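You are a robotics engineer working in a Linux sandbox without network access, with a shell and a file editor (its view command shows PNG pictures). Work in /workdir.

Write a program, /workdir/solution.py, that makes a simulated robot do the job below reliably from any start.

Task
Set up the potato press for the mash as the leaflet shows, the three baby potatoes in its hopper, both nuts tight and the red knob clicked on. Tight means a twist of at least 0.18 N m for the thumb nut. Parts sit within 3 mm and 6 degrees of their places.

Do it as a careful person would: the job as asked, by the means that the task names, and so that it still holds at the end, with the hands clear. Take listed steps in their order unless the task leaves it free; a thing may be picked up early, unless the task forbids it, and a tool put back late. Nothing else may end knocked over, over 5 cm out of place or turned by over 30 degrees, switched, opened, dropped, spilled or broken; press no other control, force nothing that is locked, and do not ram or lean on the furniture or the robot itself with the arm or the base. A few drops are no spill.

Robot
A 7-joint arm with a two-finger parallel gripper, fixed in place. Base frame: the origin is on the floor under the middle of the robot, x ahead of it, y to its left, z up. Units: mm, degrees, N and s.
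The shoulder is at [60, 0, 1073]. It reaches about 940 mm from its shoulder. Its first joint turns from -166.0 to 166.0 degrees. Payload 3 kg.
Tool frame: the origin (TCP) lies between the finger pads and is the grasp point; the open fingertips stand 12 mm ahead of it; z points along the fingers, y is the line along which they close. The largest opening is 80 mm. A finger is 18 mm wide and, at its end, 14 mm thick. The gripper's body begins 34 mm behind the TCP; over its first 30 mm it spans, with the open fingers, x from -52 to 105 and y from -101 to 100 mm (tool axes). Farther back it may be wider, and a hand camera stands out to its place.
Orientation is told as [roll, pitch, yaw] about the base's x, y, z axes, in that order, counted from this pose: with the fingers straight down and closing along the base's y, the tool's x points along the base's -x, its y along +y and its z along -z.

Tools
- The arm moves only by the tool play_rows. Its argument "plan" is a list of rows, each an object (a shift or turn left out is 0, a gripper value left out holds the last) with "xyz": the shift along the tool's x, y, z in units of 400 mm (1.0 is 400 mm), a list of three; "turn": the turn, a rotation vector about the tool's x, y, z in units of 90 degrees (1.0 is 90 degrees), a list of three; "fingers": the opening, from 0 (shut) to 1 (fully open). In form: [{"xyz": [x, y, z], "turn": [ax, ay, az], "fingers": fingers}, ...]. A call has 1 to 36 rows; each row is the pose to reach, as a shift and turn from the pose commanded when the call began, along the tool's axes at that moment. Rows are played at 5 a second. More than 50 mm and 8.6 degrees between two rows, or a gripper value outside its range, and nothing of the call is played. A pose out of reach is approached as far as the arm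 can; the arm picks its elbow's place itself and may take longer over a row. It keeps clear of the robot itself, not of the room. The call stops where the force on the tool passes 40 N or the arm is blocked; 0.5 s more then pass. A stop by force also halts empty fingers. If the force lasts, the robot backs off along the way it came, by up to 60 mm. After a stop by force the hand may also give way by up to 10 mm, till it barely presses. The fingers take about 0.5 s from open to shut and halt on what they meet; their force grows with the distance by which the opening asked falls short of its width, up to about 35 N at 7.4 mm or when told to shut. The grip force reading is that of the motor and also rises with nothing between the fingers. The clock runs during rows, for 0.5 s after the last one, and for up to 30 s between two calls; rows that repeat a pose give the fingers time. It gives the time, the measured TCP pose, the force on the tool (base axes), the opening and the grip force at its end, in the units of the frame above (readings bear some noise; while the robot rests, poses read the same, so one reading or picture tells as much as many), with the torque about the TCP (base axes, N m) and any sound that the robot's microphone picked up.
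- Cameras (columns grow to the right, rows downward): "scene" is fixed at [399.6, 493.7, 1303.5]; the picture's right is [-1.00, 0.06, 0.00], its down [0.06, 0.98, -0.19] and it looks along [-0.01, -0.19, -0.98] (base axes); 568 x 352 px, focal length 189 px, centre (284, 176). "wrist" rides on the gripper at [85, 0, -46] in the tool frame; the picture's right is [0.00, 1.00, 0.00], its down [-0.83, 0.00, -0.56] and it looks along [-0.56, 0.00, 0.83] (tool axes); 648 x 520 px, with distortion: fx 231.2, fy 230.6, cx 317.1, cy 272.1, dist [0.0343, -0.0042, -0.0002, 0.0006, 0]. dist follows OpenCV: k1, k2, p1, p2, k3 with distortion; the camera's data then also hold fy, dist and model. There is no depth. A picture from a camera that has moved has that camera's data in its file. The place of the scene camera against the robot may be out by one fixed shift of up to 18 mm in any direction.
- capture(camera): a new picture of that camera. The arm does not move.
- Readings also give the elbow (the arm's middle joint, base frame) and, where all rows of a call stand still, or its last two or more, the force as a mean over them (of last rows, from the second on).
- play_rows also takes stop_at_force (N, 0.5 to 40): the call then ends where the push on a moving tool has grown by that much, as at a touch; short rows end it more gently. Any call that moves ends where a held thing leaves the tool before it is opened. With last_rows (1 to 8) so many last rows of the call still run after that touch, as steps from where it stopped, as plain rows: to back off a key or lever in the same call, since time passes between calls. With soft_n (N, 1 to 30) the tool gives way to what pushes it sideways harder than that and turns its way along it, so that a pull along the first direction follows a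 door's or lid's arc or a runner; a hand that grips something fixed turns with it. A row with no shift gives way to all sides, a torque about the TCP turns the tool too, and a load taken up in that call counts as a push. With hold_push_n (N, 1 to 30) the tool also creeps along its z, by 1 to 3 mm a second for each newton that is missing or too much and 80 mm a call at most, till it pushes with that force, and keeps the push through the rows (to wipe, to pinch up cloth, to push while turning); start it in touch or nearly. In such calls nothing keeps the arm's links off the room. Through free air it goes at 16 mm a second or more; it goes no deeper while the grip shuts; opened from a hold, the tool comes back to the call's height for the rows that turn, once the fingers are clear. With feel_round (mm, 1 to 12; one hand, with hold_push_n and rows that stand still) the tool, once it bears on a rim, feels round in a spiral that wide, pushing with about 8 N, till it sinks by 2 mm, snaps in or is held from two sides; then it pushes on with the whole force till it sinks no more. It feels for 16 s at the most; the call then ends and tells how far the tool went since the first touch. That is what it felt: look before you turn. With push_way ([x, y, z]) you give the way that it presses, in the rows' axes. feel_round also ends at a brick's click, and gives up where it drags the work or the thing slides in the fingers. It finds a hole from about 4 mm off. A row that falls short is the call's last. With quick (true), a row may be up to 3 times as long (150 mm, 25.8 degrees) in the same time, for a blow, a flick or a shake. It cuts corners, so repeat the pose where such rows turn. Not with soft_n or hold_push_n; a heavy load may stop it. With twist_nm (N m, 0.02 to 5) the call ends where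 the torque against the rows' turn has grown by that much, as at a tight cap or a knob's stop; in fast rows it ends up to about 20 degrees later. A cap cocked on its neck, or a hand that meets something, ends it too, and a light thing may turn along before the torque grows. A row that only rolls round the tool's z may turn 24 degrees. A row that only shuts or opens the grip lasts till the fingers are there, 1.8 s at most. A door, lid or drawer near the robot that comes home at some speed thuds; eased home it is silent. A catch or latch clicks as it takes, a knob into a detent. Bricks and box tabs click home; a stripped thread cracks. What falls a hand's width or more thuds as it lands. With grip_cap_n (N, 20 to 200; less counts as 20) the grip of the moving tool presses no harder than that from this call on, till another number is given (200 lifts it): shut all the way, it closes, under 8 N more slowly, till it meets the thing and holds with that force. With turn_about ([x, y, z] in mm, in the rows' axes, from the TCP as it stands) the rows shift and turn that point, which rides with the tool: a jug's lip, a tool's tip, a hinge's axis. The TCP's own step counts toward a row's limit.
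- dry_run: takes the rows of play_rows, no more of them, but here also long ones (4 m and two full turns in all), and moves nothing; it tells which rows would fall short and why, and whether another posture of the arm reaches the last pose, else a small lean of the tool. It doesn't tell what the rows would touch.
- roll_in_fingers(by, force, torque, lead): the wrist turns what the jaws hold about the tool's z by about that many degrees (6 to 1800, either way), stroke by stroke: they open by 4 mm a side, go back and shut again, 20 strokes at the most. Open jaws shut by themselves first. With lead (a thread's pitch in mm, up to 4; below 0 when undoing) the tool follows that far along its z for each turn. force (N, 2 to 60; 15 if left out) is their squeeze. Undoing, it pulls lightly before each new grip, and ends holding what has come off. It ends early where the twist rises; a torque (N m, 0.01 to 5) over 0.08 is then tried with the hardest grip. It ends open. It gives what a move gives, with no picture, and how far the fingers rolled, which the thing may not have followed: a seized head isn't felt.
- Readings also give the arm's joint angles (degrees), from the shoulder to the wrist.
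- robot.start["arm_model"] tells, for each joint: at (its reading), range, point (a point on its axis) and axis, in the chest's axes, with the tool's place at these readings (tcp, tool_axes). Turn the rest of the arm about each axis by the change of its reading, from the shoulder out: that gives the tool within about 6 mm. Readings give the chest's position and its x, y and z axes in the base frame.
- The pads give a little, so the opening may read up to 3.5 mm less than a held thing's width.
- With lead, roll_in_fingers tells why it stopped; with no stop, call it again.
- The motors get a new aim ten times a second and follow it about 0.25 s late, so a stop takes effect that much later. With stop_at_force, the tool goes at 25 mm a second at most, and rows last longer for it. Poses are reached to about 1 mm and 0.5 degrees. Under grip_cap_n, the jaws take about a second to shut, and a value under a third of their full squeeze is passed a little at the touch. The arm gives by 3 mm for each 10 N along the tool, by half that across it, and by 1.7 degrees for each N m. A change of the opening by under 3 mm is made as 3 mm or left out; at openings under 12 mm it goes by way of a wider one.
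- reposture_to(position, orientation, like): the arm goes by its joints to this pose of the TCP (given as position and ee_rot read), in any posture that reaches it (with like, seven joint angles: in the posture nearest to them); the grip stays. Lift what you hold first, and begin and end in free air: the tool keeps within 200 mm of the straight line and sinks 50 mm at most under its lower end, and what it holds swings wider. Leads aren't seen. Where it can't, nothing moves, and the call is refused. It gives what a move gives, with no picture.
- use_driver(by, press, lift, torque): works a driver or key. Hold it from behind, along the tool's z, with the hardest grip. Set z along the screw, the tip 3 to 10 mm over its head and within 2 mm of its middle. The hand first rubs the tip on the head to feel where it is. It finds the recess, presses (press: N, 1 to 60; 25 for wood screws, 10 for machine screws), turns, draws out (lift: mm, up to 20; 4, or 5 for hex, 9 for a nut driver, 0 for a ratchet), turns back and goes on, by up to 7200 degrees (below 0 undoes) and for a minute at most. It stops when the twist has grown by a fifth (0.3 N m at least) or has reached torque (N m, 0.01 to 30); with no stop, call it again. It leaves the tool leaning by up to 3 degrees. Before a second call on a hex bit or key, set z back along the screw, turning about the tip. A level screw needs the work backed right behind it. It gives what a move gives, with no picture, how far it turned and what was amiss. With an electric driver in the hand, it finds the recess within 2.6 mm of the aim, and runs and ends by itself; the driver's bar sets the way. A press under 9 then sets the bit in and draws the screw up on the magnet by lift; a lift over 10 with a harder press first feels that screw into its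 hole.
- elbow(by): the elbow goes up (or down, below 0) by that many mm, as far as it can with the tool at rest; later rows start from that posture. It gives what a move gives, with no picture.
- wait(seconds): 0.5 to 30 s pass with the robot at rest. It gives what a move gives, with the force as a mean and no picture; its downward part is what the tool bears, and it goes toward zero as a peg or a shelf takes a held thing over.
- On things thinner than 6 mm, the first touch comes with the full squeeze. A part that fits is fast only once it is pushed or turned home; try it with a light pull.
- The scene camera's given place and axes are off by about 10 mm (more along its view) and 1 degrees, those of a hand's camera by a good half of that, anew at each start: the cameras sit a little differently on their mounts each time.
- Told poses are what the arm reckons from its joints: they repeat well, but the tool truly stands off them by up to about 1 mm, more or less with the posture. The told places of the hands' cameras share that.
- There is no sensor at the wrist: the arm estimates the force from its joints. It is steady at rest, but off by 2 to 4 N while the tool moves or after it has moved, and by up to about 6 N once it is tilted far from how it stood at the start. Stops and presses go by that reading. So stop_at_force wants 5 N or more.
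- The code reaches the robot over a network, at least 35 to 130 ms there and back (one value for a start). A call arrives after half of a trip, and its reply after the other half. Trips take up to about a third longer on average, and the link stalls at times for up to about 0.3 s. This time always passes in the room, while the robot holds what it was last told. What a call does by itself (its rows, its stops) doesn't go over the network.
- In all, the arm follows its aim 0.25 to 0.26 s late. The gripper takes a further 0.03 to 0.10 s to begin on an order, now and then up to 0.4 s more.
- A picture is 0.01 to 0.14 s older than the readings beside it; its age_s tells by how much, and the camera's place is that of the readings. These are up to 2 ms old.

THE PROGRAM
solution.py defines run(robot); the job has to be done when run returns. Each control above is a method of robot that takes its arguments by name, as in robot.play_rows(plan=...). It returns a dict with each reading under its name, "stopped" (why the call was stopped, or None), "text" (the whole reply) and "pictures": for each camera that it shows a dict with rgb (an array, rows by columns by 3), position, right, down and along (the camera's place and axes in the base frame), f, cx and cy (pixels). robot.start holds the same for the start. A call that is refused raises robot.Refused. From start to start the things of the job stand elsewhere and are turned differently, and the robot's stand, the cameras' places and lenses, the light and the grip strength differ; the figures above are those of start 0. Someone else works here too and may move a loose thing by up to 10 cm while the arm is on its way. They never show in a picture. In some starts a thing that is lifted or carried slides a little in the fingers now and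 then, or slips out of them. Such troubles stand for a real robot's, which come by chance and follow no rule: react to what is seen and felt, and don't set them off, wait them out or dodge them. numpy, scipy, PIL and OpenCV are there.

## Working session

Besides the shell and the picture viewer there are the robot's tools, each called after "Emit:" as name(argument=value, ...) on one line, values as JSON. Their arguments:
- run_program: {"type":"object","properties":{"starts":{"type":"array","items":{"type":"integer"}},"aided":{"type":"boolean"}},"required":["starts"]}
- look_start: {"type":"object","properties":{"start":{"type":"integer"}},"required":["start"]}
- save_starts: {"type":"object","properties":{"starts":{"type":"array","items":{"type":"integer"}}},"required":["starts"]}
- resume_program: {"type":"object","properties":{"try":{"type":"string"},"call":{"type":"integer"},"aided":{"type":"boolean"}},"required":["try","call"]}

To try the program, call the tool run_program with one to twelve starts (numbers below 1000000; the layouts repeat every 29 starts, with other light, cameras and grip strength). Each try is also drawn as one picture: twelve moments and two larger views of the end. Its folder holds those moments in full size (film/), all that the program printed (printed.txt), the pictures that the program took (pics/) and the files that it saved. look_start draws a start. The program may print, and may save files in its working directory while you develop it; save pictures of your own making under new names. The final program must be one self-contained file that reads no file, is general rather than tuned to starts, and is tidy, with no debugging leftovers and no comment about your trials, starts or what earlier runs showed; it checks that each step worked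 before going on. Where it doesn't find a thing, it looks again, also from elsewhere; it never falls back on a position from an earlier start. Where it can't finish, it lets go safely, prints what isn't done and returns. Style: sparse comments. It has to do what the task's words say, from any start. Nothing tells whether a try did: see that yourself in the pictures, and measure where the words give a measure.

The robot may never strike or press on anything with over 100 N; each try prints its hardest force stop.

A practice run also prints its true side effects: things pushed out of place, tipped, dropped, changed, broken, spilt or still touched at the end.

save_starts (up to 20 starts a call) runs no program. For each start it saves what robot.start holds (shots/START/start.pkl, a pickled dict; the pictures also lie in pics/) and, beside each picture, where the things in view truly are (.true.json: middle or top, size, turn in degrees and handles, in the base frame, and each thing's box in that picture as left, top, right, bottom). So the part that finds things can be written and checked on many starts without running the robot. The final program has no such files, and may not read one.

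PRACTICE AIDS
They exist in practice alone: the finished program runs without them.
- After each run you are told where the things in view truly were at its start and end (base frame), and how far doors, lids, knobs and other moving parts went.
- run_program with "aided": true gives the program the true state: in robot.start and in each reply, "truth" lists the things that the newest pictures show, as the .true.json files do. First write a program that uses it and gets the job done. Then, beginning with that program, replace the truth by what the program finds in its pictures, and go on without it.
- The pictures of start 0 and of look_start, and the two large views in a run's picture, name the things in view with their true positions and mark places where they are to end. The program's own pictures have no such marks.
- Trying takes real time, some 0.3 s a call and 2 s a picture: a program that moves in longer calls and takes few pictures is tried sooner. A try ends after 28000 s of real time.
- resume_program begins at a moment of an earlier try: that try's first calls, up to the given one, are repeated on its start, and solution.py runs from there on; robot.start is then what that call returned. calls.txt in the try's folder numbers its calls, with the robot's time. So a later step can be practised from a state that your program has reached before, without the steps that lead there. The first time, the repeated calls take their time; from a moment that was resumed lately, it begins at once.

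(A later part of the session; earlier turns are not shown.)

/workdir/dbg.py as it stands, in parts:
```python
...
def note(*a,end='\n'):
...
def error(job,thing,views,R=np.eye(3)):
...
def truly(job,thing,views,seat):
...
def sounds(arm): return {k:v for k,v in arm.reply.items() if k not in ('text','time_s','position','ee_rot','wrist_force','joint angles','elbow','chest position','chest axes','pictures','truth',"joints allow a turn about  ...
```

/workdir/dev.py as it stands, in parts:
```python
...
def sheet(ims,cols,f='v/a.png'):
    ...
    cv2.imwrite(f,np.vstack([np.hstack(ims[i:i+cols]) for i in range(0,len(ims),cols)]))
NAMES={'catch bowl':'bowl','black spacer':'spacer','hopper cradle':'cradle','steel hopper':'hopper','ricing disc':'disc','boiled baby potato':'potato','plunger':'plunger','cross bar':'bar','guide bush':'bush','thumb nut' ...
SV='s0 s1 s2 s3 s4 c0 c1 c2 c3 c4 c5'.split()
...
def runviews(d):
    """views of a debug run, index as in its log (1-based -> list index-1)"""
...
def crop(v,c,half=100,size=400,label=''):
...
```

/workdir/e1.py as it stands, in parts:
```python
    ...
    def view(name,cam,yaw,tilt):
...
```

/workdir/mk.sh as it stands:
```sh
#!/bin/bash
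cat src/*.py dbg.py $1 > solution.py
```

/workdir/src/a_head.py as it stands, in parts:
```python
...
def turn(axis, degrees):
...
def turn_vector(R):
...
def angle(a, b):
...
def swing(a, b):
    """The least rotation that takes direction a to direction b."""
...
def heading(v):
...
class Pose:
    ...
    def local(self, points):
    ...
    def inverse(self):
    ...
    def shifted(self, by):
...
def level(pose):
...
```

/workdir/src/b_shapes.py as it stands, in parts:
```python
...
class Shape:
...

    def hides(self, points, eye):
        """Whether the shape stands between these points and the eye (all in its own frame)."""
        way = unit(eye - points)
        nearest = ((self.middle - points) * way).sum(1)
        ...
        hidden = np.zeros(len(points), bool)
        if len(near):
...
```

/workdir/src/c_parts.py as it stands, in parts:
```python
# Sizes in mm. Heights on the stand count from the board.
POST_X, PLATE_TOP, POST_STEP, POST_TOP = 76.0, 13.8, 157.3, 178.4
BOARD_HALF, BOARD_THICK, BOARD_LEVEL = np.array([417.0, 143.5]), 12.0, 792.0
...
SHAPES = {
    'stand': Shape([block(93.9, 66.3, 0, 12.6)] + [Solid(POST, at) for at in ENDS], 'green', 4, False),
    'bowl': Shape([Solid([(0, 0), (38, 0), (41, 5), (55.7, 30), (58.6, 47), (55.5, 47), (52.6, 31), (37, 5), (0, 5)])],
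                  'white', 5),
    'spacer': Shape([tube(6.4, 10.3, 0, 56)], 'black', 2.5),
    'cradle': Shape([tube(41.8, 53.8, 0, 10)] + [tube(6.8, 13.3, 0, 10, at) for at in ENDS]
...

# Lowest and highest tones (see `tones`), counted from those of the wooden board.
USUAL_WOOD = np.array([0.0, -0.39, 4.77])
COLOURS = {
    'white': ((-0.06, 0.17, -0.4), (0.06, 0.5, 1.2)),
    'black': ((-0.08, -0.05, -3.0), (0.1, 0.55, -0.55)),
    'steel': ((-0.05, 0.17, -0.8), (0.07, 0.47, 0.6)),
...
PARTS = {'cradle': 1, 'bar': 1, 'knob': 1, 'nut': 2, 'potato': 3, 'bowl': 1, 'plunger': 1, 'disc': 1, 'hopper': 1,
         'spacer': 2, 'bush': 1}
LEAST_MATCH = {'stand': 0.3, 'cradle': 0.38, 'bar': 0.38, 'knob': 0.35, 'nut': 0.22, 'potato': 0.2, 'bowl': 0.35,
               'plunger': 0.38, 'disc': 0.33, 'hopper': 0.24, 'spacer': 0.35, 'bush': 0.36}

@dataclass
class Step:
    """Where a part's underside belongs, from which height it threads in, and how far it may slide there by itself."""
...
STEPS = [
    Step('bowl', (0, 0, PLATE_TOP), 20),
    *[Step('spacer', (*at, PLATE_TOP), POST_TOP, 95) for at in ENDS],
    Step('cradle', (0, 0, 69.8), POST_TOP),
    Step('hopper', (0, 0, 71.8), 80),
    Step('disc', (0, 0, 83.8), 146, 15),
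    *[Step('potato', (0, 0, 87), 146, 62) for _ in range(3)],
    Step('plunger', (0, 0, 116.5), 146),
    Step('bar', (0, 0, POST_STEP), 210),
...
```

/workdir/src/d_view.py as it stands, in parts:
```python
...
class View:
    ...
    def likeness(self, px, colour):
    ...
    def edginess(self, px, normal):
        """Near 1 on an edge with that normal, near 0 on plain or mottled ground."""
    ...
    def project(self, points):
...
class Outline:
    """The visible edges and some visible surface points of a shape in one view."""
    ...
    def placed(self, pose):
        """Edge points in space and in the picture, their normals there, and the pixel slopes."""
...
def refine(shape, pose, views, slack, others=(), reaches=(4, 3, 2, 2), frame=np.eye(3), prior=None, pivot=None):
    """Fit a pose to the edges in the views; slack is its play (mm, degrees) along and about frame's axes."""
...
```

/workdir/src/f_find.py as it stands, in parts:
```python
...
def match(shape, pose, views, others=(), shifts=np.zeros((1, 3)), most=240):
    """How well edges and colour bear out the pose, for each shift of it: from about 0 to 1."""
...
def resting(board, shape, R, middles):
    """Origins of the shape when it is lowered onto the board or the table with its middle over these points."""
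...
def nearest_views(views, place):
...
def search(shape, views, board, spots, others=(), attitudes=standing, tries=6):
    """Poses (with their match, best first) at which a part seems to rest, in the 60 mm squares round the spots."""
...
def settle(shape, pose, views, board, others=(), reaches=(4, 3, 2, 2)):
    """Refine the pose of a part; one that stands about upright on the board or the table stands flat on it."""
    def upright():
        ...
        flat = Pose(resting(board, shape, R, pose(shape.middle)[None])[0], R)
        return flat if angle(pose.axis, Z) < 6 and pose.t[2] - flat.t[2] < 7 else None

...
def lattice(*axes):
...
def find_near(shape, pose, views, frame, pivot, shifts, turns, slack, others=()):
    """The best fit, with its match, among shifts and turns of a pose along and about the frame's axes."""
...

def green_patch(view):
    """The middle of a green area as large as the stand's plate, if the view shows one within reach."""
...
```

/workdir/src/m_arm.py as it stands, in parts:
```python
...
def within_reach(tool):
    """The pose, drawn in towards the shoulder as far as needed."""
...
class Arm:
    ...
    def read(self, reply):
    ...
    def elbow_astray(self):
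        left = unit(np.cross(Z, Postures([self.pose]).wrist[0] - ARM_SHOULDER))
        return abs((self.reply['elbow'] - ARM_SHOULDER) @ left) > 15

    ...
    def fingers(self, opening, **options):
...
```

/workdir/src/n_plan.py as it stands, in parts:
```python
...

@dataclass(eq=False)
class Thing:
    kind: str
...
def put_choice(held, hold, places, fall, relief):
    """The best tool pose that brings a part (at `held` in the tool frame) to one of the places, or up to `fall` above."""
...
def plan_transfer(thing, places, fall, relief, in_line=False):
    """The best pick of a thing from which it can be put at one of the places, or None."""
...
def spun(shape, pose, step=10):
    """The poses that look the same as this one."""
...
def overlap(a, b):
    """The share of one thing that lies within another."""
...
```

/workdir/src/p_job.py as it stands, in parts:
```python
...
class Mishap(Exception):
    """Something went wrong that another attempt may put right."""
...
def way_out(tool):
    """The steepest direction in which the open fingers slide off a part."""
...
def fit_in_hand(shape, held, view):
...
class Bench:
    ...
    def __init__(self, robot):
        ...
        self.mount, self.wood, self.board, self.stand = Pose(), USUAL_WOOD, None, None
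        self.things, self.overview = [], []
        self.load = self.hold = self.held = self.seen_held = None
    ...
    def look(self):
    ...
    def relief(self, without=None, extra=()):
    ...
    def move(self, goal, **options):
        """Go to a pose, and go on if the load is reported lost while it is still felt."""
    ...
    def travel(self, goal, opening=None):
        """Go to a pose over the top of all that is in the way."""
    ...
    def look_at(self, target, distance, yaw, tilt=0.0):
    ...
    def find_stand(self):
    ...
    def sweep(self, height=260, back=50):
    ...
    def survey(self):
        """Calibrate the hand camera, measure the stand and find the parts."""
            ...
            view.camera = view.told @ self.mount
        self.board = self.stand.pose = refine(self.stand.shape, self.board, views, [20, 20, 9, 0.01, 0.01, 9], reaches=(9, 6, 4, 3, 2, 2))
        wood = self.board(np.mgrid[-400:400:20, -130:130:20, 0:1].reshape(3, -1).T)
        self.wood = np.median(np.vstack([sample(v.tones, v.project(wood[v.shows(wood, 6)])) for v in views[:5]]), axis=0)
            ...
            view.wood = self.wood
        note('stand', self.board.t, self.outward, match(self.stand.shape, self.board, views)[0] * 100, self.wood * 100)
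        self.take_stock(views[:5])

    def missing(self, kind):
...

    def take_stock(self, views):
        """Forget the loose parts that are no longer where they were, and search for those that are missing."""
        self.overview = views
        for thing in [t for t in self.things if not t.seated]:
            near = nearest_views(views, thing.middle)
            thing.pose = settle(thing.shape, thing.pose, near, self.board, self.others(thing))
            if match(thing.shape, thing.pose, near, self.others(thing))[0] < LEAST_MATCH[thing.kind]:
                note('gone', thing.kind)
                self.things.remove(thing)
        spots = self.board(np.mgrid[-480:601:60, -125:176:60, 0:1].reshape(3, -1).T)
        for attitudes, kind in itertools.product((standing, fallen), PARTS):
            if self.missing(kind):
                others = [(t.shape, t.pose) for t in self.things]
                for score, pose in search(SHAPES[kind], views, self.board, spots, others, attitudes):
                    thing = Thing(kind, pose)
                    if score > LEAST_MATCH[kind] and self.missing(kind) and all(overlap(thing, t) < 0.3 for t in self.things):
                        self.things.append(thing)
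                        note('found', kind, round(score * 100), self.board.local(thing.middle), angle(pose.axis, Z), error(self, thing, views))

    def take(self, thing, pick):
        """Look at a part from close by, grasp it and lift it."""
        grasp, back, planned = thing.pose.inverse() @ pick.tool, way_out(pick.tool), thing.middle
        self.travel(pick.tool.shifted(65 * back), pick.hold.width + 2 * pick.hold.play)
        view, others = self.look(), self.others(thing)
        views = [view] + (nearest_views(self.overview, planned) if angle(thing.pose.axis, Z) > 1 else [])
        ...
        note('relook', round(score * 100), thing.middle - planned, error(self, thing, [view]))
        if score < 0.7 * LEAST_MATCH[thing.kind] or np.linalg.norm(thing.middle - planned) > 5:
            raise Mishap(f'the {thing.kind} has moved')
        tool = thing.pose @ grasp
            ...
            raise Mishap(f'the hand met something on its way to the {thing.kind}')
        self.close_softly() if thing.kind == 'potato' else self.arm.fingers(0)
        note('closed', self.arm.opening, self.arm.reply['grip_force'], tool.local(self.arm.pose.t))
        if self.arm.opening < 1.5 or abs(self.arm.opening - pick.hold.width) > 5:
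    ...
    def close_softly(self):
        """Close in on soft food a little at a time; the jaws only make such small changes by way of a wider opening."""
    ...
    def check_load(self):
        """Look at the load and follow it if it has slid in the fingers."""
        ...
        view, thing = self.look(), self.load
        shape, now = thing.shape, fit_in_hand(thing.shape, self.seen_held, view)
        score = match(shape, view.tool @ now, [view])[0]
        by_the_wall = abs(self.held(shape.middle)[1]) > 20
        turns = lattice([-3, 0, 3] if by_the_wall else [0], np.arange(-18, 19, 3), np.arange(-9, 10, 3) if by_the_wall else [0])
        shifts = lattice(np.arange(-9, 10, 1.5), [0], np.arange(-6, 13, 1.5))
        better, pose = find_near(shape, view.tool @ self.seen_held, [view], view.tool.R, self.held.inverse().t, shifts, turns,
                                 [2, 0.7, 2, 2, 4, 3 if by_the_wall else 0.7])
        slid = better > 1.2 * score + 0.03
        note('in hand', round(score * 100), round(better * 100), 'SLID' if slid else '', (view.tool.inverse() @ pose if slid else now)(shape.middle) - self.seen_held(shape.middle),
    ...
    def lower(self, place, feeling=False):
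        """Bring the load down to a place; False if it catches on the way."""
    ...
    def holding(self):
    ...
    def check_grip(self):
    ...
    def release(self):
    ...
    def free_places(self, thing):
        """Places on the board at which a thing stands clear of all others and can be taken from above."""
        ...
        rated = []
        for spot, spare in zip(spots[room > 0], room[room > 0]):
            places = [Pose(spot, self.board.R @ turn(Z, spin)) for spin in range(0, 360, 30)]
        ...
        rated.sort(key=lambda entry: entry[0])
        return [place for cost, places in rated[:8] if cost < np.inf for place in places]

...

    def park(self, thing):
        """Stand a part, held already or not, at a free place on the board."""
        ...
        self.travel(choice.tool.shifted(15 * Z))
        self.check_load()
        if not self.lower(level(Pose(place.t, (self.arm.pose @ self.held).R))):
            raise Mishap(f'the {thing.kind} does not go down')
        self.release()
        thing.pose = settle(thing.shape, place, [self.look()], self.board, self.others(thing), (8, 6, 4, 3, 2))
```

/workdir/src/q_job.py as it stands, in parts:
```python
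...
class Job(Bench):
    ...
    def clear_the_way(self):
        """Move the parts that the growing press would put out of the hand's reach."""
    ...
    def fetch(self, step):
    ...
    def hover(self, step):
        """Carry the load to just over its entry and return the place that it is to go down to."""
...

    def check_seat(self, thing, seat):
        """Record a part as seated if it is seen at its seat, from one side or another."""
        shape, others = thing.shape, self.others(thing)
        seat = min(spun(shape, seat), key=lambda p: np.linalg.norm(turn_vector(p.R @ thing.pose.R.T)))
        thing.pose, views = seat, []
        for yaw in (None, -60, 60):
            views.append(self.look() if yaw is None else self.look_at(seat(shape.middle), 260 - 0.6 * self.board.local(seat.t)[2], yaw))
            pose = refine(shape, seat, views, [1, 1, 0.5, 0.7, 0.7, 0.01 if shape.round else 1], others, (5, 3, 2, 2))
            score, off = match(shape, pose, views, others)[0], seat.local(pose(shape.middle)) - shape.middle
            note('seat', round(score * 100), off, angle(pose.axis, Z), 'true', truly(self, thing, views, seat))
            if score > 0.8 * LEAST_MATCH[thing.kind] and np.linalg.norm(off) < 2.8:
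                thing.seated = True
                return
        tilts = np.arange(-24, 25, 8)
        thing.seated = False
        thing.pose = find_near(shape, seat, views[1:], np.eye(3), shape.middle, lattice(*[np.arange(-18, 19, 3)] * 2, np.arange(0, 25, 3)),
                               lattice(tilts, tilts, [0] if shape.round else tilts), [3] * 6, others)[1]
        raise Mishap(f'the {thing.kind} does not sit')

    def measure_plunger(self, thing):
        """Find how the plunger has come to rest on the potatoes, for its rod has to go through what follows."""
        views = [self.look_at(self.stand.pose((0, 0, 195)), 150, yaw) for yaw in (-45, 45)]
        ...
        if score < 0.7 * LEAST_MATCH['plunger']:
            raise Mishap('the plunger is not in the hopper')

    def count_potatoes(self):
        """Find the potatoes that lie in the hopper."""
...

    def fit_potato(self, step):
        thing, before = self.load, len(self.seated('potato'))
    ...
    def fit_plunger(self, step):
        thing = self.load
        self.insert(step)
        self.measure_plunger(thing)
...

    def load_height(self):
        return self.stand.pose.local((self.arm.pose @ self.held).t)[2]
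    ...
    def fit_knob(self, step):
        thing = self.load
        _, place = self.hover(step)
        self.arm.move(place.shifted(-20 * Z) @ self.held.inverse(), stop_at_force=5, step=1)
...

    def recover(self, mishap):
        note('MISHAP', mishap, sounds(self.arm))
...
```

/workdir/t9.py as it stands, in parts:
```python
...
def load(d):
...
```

```bash
cd /workdir && cat > t20.py <<'E'
from dev import *
for s,i,nm in ((63,29,'hopper cradle'),(64,35,'hopper cradle'),(83,38,'steel hopper'),(83,91,'ricing disc')):
    V=runviews('runs/028_start%d'%s)
    print(s,nm,V.meta[i-1]['time'],V.meta[i-1]['tool'][0])
    for k in range(i,min(i+6,len(V)+1)):
        m=V.meta[k-1]
        print('  ',k,m['time'],[(t['centre'],t['tilt']) for t in m['truth'] if t['name']==nm])
V=runviews('runs/028_start61')
ims=[]
for i in (27,28,29):
    v=V[i]; th=[t for t in v.things if t.kind=='spacer' and np.linalg.norm(v.board.local(t.pose.t)[:2])<80]
    for t in th:
        o=[(x.shape,x.pose) for x in v.things if x is not t and np.linalg.norm((x.pose.t-t.pose.t)[:2])<200]
        ol=Outline(t.shape,t.pose,v,o); pts,px,nr,_=ol.placed(t.pose)
        print(i,t.seated,'edge',v.edginess(px,nr)@ol.weight/ol.weight.sum(),'col',v.likeness(v.project(t.pose(ol.surface)),'black').mean(),ol.share)
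        ims.append(crop(v,t.middle,50,300,str(i)))
sheet(ims,6)
E
python3 t20.py; awk 'NR>=95 && NR<=112' runs/028_start63/calls.txt
```

```text
63 hopper cradle None [513.2 374.3 805.7]
   29 None [([556.0, 394.0, 797.0], 0)]
   30 None [([502.0, 365.0, 804.0], 8)]
   31 None [([502.0, 365.0, 804.0], 8)]
   32 None [([502.0, 365.0, 804.0], 8)]
   33 None [([502.0, 365.0, 804.0], 8)]
   34 None [([502.0, 365.0, 804.0], 8)]
64 hopper cradle None [588.  296.3 806.3]
   35 None [([626.0, 323.0, 797.0], 0)]
   36 None [([623.0, 320.0, 797.0], 0)]
   37 None [([623.0, 320.0, 797.0], 0)]
   38 None [([623.0, 320.0, 797.0], 0)]
   39 None [([623.0, 320.0, 797.0], 0)]
   40 None [([623.0, 320.0, 797.0], 0)]
83 steel hopper None [450.3 610.5 858.4]
   38 None [([406.0, 611.0, 829.0], 0)]
   39 None [([461.0, 626.0, 829.0], 0)]
   40 None [([461.0, 626.0, 829.0], 0)]
   41 None [([461.0, 626.0, 829.0], 0)]
   42 None [([461.0, 626.0, 829.0], 0)]
   43 None [([461.0, 626.0, 829.0], 0)]
83 ricing disc None [311.8 663.8 817.1]
   91 None [([312.0, 663.0, 805.0], 0)]
   92 None [([312.0, 663.0, 804.0], 0)]
   93 None [([312.0, 663.0, 804.0], 0)]
   94 None [([312.0, 663.0, 804.0], 0)]
   95 None [([312.0, 663.0, 804.0], 0)]
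   96 None [([312.0, 663.0, 804.0], 0)]
27 True edge 0.31531734692548796 col 0.6621305333108377 0.3
27 False edge 0.276808519240507 col 0.6462258514239639 0.8125
28 True edge 0.5473863151151233 col 0.5147592505353226 0.5185185185185185
28 False edge 0.3230383055940727 col 0.6376309272595055 0.8807339449541285
29 True edge 0.4766311753338246 col 0.7542028350772246 0.8818181818181818
29 False edge 0.4969718197198915 col 0.6821953052580281 0.6759259259259259
95 183.9 s play_rows
96 184.0 s capture
97 186.4 s play_rows
98 186.6 s capture
99 189.0 s play_rows
100 189.1 s capture
101 191.4 s play_rows
102 191.5 s capture
103 192.4 s play_rows
104 193.6 s reposture_to
105 195.8 s play_rows
106 195.9 s capture
107 214.3 s play_rows
108 216.5 s play_rows
109 216.8 s capture
110 217.9 s play_rows
111 220.3 s play_rows
112 221.9 s play_rows
```

View /workdir/v/a.png

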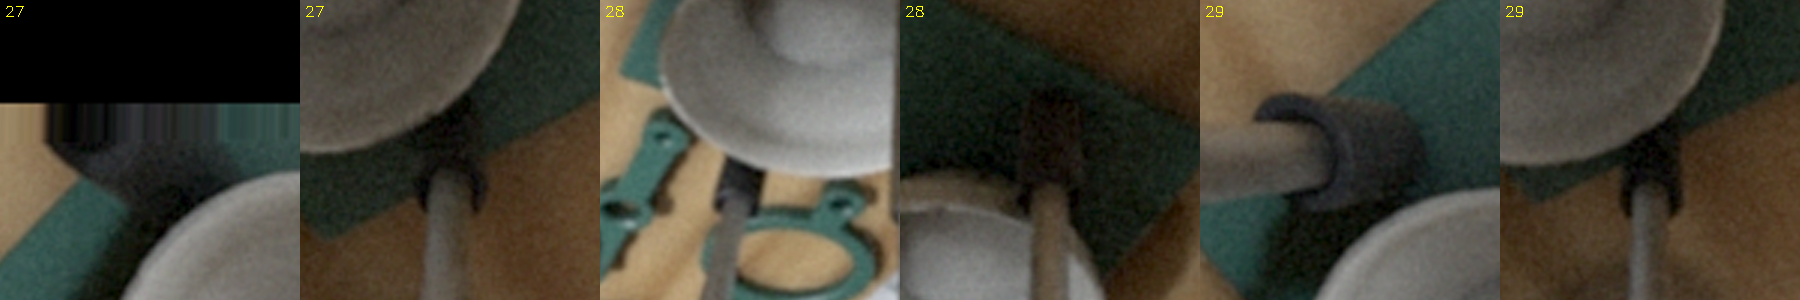

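```bash
cd /workdir && python3 - <<'E'
for s,i in ((63,29),(64,35),(83,38),(83,91)):
    L=[l.split() for l in open('runs/028_start%d/calls.txt'%s)]
    c=[k for k,l in enumerate(L) if l[3]=='capture']
    k=c[i-1]; print(s,[ (l[0],l[1],l[3]) for l in L[k:k+6]])
E
cat runs/028_start83/printed.txt | head; ls runs/028_start83/film
```

```text
63 [('89', '172.9', 'capture'), ('90', '175.0', 'play_rows'), ('91', '176.6', 'play_rows'), ('92', '177.7', 'play_rows'), ('93', '179.9', 'play_rows'), ('94', '180.7', 'play_rows')]
64 [('120', '225.3', 'capture'), ('121', '226.8', 'play_rows'), ('122', '227.8', 'play_rows'), ('123', '230.1', 'play_rows'), ('124', '231.7', 'play_rows'), ('125', '235.2', 'play_rows')]
83 [('139', '244.1', 'capture'), ('140', '245.8', 'play_rows'), ('141', '246.8', 'play_rows'), ('142', '249.0', 'play_rows'), ('143', '250.5', 'play_rows'), ('144', '254.5', 'play_rows')]
83 [('337', '558.9', 'capture'), ('338', '560.4', 'play_rows'), ('339', '561.4', 'play_rows'), ('340', '563.8', 'play_rows'), ('341', '565.4', 'play_rows'), ('342', '566.2', 'play_rows')]
Stopped, as the disc could not be fitted. Not done: disc, potato, potato, potato, plunger, bar, bush, nut, nut, knob
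00_0s.png
01_25s.png
02_80s.png
03_101s.png
04_128s.png
05_163s.png
06_197s.png
07_246s.png
08_311s.png
09_389s.png
10_485s.png
11_589s.png
```

```bash
cd /workdir && cp -r src src_028 && python3 - <<'E'
import re
def sub(f,a,b,n=1):
    s=open(f).read(); assert s.count(a)>=1,(f,a); open(f,'w').write(s.replace(a,b) if n==0 else s.replace(a,b,n))
# shapes
sub('src/b_shapes.py','''    def hides(self, points, eye):''','''    def apart(self, a, b):
        """The most by which a point of the shape is off between two poses; a round shape's spin does not count."""
        degrees = angle(a.axis, b.axis) if self.round else np.linalg.norm(turn_vector(a.R @ b.R.T))
        return np.hypot(np.linalg.norm(a(self.middle) - b(self.middle)), self.reach * np.radians(degrees))

    def hides(self, points, eye):''')
sub('src/c_parts.py','''}



# Lowest''','''}

# Lowest''')
sub('src/c_parts.py','''@dataclass
class Step:''','''@dataclass(eq=False)
class Step:''')
sub('src/c_parts.py',"POST_X, PLATE_TOP, POST_STEP, POST_TOP = 76.0, 13.8, 157.3, 178.4","POST_X, PLATE_TOP, HOPPER_TOP, POST_STEP, POST_TOP = 76.0, 13.8, 146.0, 157.3, 178.4")
sub('src/c_parts.py',"83.8), 146, 15","83.8), HOPPER_TOP, 15")
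sub('src/c_parts.py',"87), 146, 62","87), HOPPER_TOP, 62")
sub('src/c_parts.py',"116.5), 146)","116.5), HOPPER_TOP)")
# finding
sub('src/f_find.py','''        return flat if angle(pose.axis, Z) < 6 and pose.t[2] - flat.t[2] < 7 else None''',
'''        return flat if angle(pose.axis, Z) < min(6, 250 / shape.radius) and pose.t[2] - flat.t[2] < 7 else None''')
sub('src/f_find.py','''def green_patch(view):''','''def search_widely(shape, views, board, spots, others):
    """As `search`, but also for a part that has fallen over or come to lie on something."""
    found = search(shape, views, board, spots, others)
    tilts, steps = np.arange(-24, 25, 6), np.arange(-12, 13, 3)
    perched = [find_near(shape, level(pose), nearest_views(views, pose.t), np.eye(3), shape.middle,
                         lattice(steps, steps, np.arange(3, 25, 3)), lattice(tilts, tilts, [0]), [5] * 6, others)
               for _, pose in found[:3]]
    found += [(0.85 * score, pose) for score, pose in perched + search(shape, views, board, spots, others, fallen)]
    return sorted(found, key=lambda entry: -entry[0])


def green_patch(view):''')
sub('src/m_arm.py',"@ left) > 15","@ left) > 25")
# bench
sub('src/p_job.py','''        self.board = self.stand.pose = refine(self.stand.shape, self.board, views, [20, 20, 9, 0.01, 0.01, 9], reaches=(9, 6, 4, 3, 2, 2))
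        wood =''','''        wood =''')
sub('src/p_job.py','''        note('stand', self.board.t, self.outward, match(self.stand.shape, self.board, views)[0] * 100, self.wood * 100)
        self.take_stock(views[:5])
''','''        self.measure_stand(views, 30)
        self.board = self.stand.pose
        note('stand', self.board.t, self.outward, match(self.stand.shape, self.board, views)[0] * 100, self.wood * 100, error(self, self.stand, views))
        self.take_stock(views[:5])

    def measure_stand(self, views, within):
        """Find the stand near where it is thought to be; what sits on it has gone along."""
        shape, steps, slack = self.stand.shape, np.arange(-within, within + 1, 3), [20, 20, 9, 0.01, 0.01, 9]
        score, pose = find_near(shape, self.stand.pose, views, np.eye(3), shape.middle, lattice(steps, steps, [0]),
                                lattice([0], [0], np.arange(-within, within + 1, 15) / 4), slack)
        if score < 0.6 * LEAST_MATCH['stand']:
            raise Mishap('the stand is not to be seen')
        change = refine(shape, pose, views, slack) @ self.stand.pose.inverse()
        for thing in self.things:
            if thing.seated:
                thing.pose = change @ thing.pose

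    def stand_has_moved(self, views):
        return match(self.stand.shape, self.stand.pose, views, self.others(self.stand))[0] < 0.6 * LEAST_MATCH['stand']
''')
sub('src/p_job.py','''        for attitudes, kind in itertools.product((standing, fallen), PARTS):
            if self.missing(kind):
                others = [(t.shape, t.pose) for t in self.things]
                for score, pose in search(SHAPES[kind], views, self.board, spots, others, attitudes):
                    thing = Thing(kind, pose)
                    if score > LEAST_MATCH[kind] and self.missing(kind) and all(overlap(thing, t) < 0.3 for t in self.things):
''','''        for (find, margin), kind in itertools.product(((search, 1.3), (search_widely, 0.85)), PARTS):
            if self.missing(kind) > 0:
                for score, pose in find(SHAPES[kind], views, self.board, spots, [(t.shape, t.pose) for t in self.things]):
                    thing = Thing(kind, pose)
                    taken = self.things + [t for t in self.phantoms if t.kind == kind]
                    if score > margin * LEAST_MATCH[kind] and self.missing(kind) and all(overlap(thing, t) < 0.3 for t in taken):
''')
sub('src/p_job.py',"[0] < LEAST_MATCH[thing.kind]:\n                note('gone'","[0] < 1.3 * LEAST_MATCH[thing.kind]:\n                note('gone'")
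sub('src/p_job.py',"self.things, self.overview = [], []","self.things, self.phantoms, self.overview = [], [], []")
sub('src/p_job.py','''        if score < 0.7 * LEAST_MATCH[thing.kind] or np.linalg.norm(thing.middle - planned) > 5:
            raise''','''        if score < 0.7 * LEAST_MATCH[thing.kind]:
            self.things.remove(thing)
            self.phantoms.append(thing)
            raise Mishap(f'the {thing.kind} is not there')
        if np.linalg.norm(thing.middle - planned) > 5:
            raise''')
sub('src/p_job.py','''        shape, now = thing.shape, fit_in_hand(thing.shape, self.seen_held, view)
        score = match(shape, view.tool @ now, [view])[0]
        by_the_wall = abs(self.held(shape.middle)[1]) > 20
        turns = lattice([-3, 0, 3] if by_the_wall else [0], np.arange(-18, 19, 3), np.arange(-9, 10, 3) if by_the_wall else [0])
''','''        shape, now = thing.shape, fit_in_hand(thing.shape, self.seen_held, view)
        score = match(shape, view.tool @ now, [view])[0]
        by_the_wall = abs(self.held(shape.middle)[1]) > 20
        turns = lattice([-3, 0, 3] if by_the_wall else [0], np.arange(-18, 19, 3),
                        np.arange(-9, 10, 3) if by_the_wall and not shape.round else [0])
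''')
sub('src/p_job.py',"slid = better > 1.2 * score + 0.03","slid = better > max(1.2 * score + 0.03, 0.5 * LEAST_MATCH[thing.kind])")
# job
sub('src/q_job.py','''                self.check_load()
                corners = self.load.shape.points
                if step.kind == 'potato' or np.linalg.norm(self.load.pose(corners) - place(corners), axis=1).max() < 6:
                    return self.release()''','''                if step.entry == HOPPER_TOP:
                    return self.release()
                self.check_load()
                if self.load.shape.apart(self.load.pose, place) < 6:
                    return self.release()''')
E
grep -n "phantoms" src/*.py
```

```text
src/p_job.py:29:        self.things, self.phantoms, self.overview = [], [], []
src/p_job.py:163:                    taken = self.things + [t for t in self.phantoms if t.kind == kind]
src/p_job.py:179:            self.phantoms.append(thing)
```

```bash
cd /workdir && python3 - <<'E'
import re
def sub(f,a,b,n=1):
    s=open(f).read(); assert s.count(a)>=1,(f,a); open(f,'w').write(s.replace(a,b) if n==0 else s.replace(a,b,n))
def between(f,a,b,new):
    s=open(f).read(); i=s.index(a); j=s.index(b,i) if b else len(s); open(f,'w').write(s[:i]+new+s[j:])
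between('src/p_job.py','    def take_stock(self, views):','    def take(self, thing, pick):','''    def take_stock(self, views):
        """Forget the loose parts that are no longer where they were, and search for those that are missing."""
        self.overview = views
        for thing in [t for t in self.things if not t.seated]:
            near = nearest_views(views, thing.middle)
            thing.pose = settle(thing.shape, thing.pose, near, self.board, self.others(thing))
            if match(thing.shape, thing.pose, near, self.others(thing))[0] < 1.3 * LEAST_MATCH[thing.kind]:
                note('gone', thing.kind)
                self.things.remove(thing)
        spots = self.board(np.mgrid[-480:601:60, -125:176:60, 0:1].reshape(3, -1).T)
        for (find, margin), kind in itertools.product(((search, 1.3), (search_widely, 0.85)), PARTS):
            if self.missing(kind) > 0:
                for score, pose in find(SHAPES[kind], views, self.board, spots, [(t.shape, t.pose) for t in self.things]):
                    thing = Thing(kind, pose)
                    if score > margin * LEAST_MATCH[kind] and self.missing(kind) and self.plausible(thing):
                        self.things.append(thing)
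                        note('found', kind, round(score * 100), self.board.local(thing.middle), angle(pose.axis, Z), error(self, thing, views))
        self.phantoms = [t for t in self.phantoms if not self.missing(t.kind)]

    def plausible(self, thing):
        return (all(overlap(thing, t) < 0.3 for t in self.things)
                and all(t.kind != thing.kind or thing.shape.apart(t.pose, thing.pose) > 6 for t in self.phantoms))

''')
between('src/p_job.py','    def park(self, thing):',None,'''    def set_down(self, places):
        """Put the load down at the best of these places, or else there as it is held."""
        thing, choice = self.load, put_choice(self.held, self.hold, places, 4, self.relief())
        if choice.cost == np.inf:
            R = swing(self.arm.pose.axis, -Z) @ (self.arm.pose @ self.held).R
            choice.tool = Pose(resting(self.board, thing.shape, R, places[0].t[None])[0], R) @ self.held.inverse()
        place = choice.tool @ self.held
        note('parking', thing.kind, self.board.local(place.t), angle(place.axis, Z))
        self.travel(choice.tool.shifted(20 * Z))
        with contextlib.suppress(Mishap):
            self.check_load()
        self.check_grip()
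        self.lower(place)
        self.release()
        thing.pose = settle(thing.shape, place, [self.look()], self.board, self.others(thing), (8, 6, 4, 3, 2))

    def park(self, thing):
        """Stand a part at a free place on the board."""
        places = self.free_places(thing)
        pick = plan_transfer(thing, places, 4, self.relief(thing))
        if not pick:
            raise Mishap(f'there is no way to move the {thing.kind}')
        self.take(thing, pick)
        self.set_down(places)

    def free_hand(self):
        """Get the hand empty and clear, whatever it was doing."""
        if self.holding() and not self.load.seated:
            self.arm.move(self.arm.pose.shifted(40 * Z), step=10)
            with contextlib.suppress(Mishap):
                return self.set_down(self.free_places(self.load))
            if self.holding():
                self.arm.move(Pose([*self.arm.pose.t[:2], self.board.t[2]], self.arm.pose.R), stop_at_force=6, step=4)
        self.load = None
        self.arm.fingers(min(self.arm.opening + 10, 80))
        self.arm.move(self.arm.pose.shifted(50 * way_out(self.arm.pose)), step=10)


''')
sub('src/p_job.py',"for spot, spare in zip(spots[room > 0], room[room > 0]):","for spot, spare in zip(spots[room > min(room.max() - 3, 0)], room[room > min(room.max() - 3, 0)]):")
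sub('src/p_job.py',"return [place for cost, places in rated[:8] if cost < np.inf for place in places]","return [place for _, places in rated[:8] for place in places]")
between('src/q_job.py','    def check_seat(self, thing, seat):','    def measure_plunger','''    def check_seat(self, thing, seat):
        """Record a part as seated if it is seen at its seat, from one side or another."""
        shape, others, least = thing.shape, self.others(thing), LEAST_MATCH[thing.kind]
        seat = min(spun(shape, seat), key=lambda p: np.linalg.norm(turn_vector(p.R @ thing.pose.R.T)))
        thing.pose, thing.seated, views = seat, True, []
        for yaw in (None, -60, 60):
            views.append(self.look() if yaw is None else self.look_at(seat(shape.middle), 260 - 0.6 * self.board.local(seat.t)[2], yaw))
            pose = refine(shape, seat, views, [1, 1, 0.5, 0.7, 0.7, 0.01 if shape.round else 1], others, (5, 3, 2, 2))
            score = match(shape, pose, views, others)[0] * (shape.apart(pose, seat) < 3.3)
            note('seat', round(score * 100), seat.local(pose(shape.middle)) - shape.middle, angle(pose.axis, Z), 'true', truly(self, thing, views, seat))
            if score > 0.8 * least:
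                return
        tilts, steps = np.arange(-24, 25, 8), np.arange(-18, 19, 3)
        best, pose = find_near(shape, seat, views[1:], np.eye(3), shape.middle, lattice(steps, steps, np.arange(0, 25, 3)),
                               lattice(tilts, tilts, [0] if shape.round else tilts), [3] * 6, others)
        note('seat at best', round(best * 100), seat.local(pose(shape.middle)) - shape.middle, angle(pose.axis, Z))
        if score < 0.4 * least or (best > 1.3 * score and shape.apart(pose, seat) > 5):
            thing.pose, thing.seated = pose, False
            raise Mishap(f'the {thing.kind} does not sit')

''')
between('src/q_job.py','    def fit_potato(self, step):','    def load_height','''    def verify(self, step, thing):
        """Look whether the step's part is in its place."""
        if step.kind == 'potato':
            thing.seated = True
            if self.count_potatoes() < sum(s.kind == 'potato' for s in STEPS[:STEPS.index(step) + 1]):
                raise Mishap('the potato is not in the hopper')
        elif step.kind == 'plunger':
            self.measure_plunger(thing)
        else:
            self.check_seat(thing, thing.pose if step.kind == 'knob' else self.stand.pose @ Pose(step.seat))
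        if step.kind == 'bowl' and self.stand_has_moved([self.look_at(self.stand.middle, 260, 0)]):
            thing.seated = False
            raise Mishap('the stand has moved')

    def fell_into_place(self, step):
        """Whether a part that is nowhere on the table has dropped into its seat."""
        if self.missing(step.kind) < 1 or step.kind in ('nut', 'knob'):
            return False
        thing = Thing(step.kind, self.stand.pose @ Pose(step.seat))
        self.things.append(thing)
        with contextlib.suppress(Mishap):
            self.verify(step, thing)
            return True
        self.things = [t for t in self.things if t is not thing]
        return False

''')
sub('src/q_job.py',"""            raise Mishap('the plunger is not in the hopper')
""","""            raise Mishap('the plunger is not in the hopper')
        thing.seated = True
""")
sub('src/q_job.py','''        self.release()
        self.check_seat(thing, self.stand.pose @ Pose(step.seat))
''','''        self.release()
''')
sub('src/q_job.py','''        self.release()
        self.check_seat(thing, thing.pose)
''','''        self.release()
''')
sub('src/q_job.py','''        thing = self.load
        _, place = self.hover(step)''','''        _, place = self.hover(step)''')
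between('src/q_job.py','    def recover(self, mishap):',None,'''    def recover(self, mishap, attempt=0):
        note('MISHAP', mishap, 'at', self.board.local(self.arm.pose.t), sounds(self.arm))
        self.free_hand()
        views = self.sweep(*((260, 50), (230, 10), (290, 90))[attempt % 3])
        if self.stand_has_moved(views[1:4]):
            self.measure_stand(views[1:4], 105)
        self.take_stock(views)

    def carry_out(self, step):
        fit = {'nut': self.fit_nut, 'knob': self.fit_knob}.get(step.kind, self.insert)
        for attempt in range(6):
            note('=====', step.kind, 't', self.arm.reply['time_s'])
            try:
                if not self.fell_into_place(step):
                    self.fetch(step)
                    thing = self.load
                    fit(step)
                    self.verify(step, thing)
                return
            except Mishap as mishap:
                self.recover(mishap, attempt)
        raise Mishap(f'the {step.kind} could not be fitted')


def run(robot):
    job, left = Job(robot), list(STEPS)
    try:
        job.find_stand()
        job.survey()
        job.clear_the_way()
        while left:
            job.carry_out(left[0])
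            left.pop(0)
    except (Mishap, robot.Refused) as trouble:
        print(f'Stopped, as {trouble}. Not done:', ', '.join(step.kind for step in left))
        job.free_hand()
    job.arm.move(within_reach(job.arm.pose.shifted(60 * Z)))


''')
sub('src/p_job.py',"        self.close_softly() if thing.kind == 'potato' else self.arm.fingers(0)\n","""        if thing.kind == 'potato':
            self.close_softly()
        else:
            self.arm.fingers(0)
""")
E
cat > t21.py <<'E'
from dev import *
import builtins
def note(*a,**k): print(*a)
import dev; dev.note=note; dev.error=lambda *a:''
class B(Bench):
    def __init__(s): s.phantoms=[]
V=runviews('runs/028_start60')
b=B(); b.board=V[4].board; b.stand=Thing('stand',b.board,True); b.things=[b.stand]
t=time.time(); b.measure_stand([V[i] for i in range(2,13)],30); print(b.stand.pose.t,heading(b.stand.pose.R[:,1]),time.time()-t)
b.stand.pose=Pose(b.stand.pose.t+[40,-70,0],turn(Z,12)@b.stand.pose.R)
vs=[V[i] for i in (3,4,5)]; print(b.stand_has_moved(vs))
t=time.time(); b.measure_stand(vs,105); print(b.stand.pose.t,heading(b.stand.pose.R[:,1]),time.time()-t)
V=runviews('runs/028_start63'); v=V[30]
b=B(); b.board=v.board; b.things=v.things; b.stand=b.things[0]
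t=time.time(); b.take_stock([V[i] for i in range(30,35)]); print(time.time()-t,[ (x.middle,angle(x.pose.axis,Z)) for x in b.things if x.kind=='cradle'],[(t['centre'],t['tilt']) for t in v.truth if 'cradle' in t['name']])
for d in sorted(glob.glob('runs/025_start62')):
    V=runviews(d)
    for i in range(13,len(V)+1):
        v=V[i]; st=v.things[0]
        if np.linalg.norm((v.tool.t-st.pose.t)[:2])<150 and v.load is None: print(i,round(100*match(st.shape,st.pose,[v],[(t.shape,t.pose) for t in v.things[1:] if np.linalg.norm((t.pose.t-st.pose.t)[:2])<200])[0]),end='; ')
E
python3 t21.py
```

```text
[747.45  99.67 792.38] -0.07438610947969758 3.3693346977233887
True
[747.41  99.68 792.23] -0.08274053966461277 2.723541498184204
gone cradle
found cradle 55 [196.61  14.94  11.74] 7.647319748414248 
42.39058518409729 [(array([501.83, 365.52, 804.08]), np.float64(7.647319748414248))] [([502.0, 365.0, 804.0], 8)]
16 56; 17 39; 18 14; 20 35; 24 34; 28 48; 32 75; 36 48; 43 49; 49 6; 53 7; 57 15; 61 53; 62 59; 66 46; 72 0; 76 48; 80 57; 84 53; 88 53; 
```

```bash
cd /workdir && ./mk.sh && python3 -c "import ast;ast.parse(open('solution.py').read())" && python3 -m pyflakes solution.py 2>/dev/null | head
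```

```text
(no output)
```

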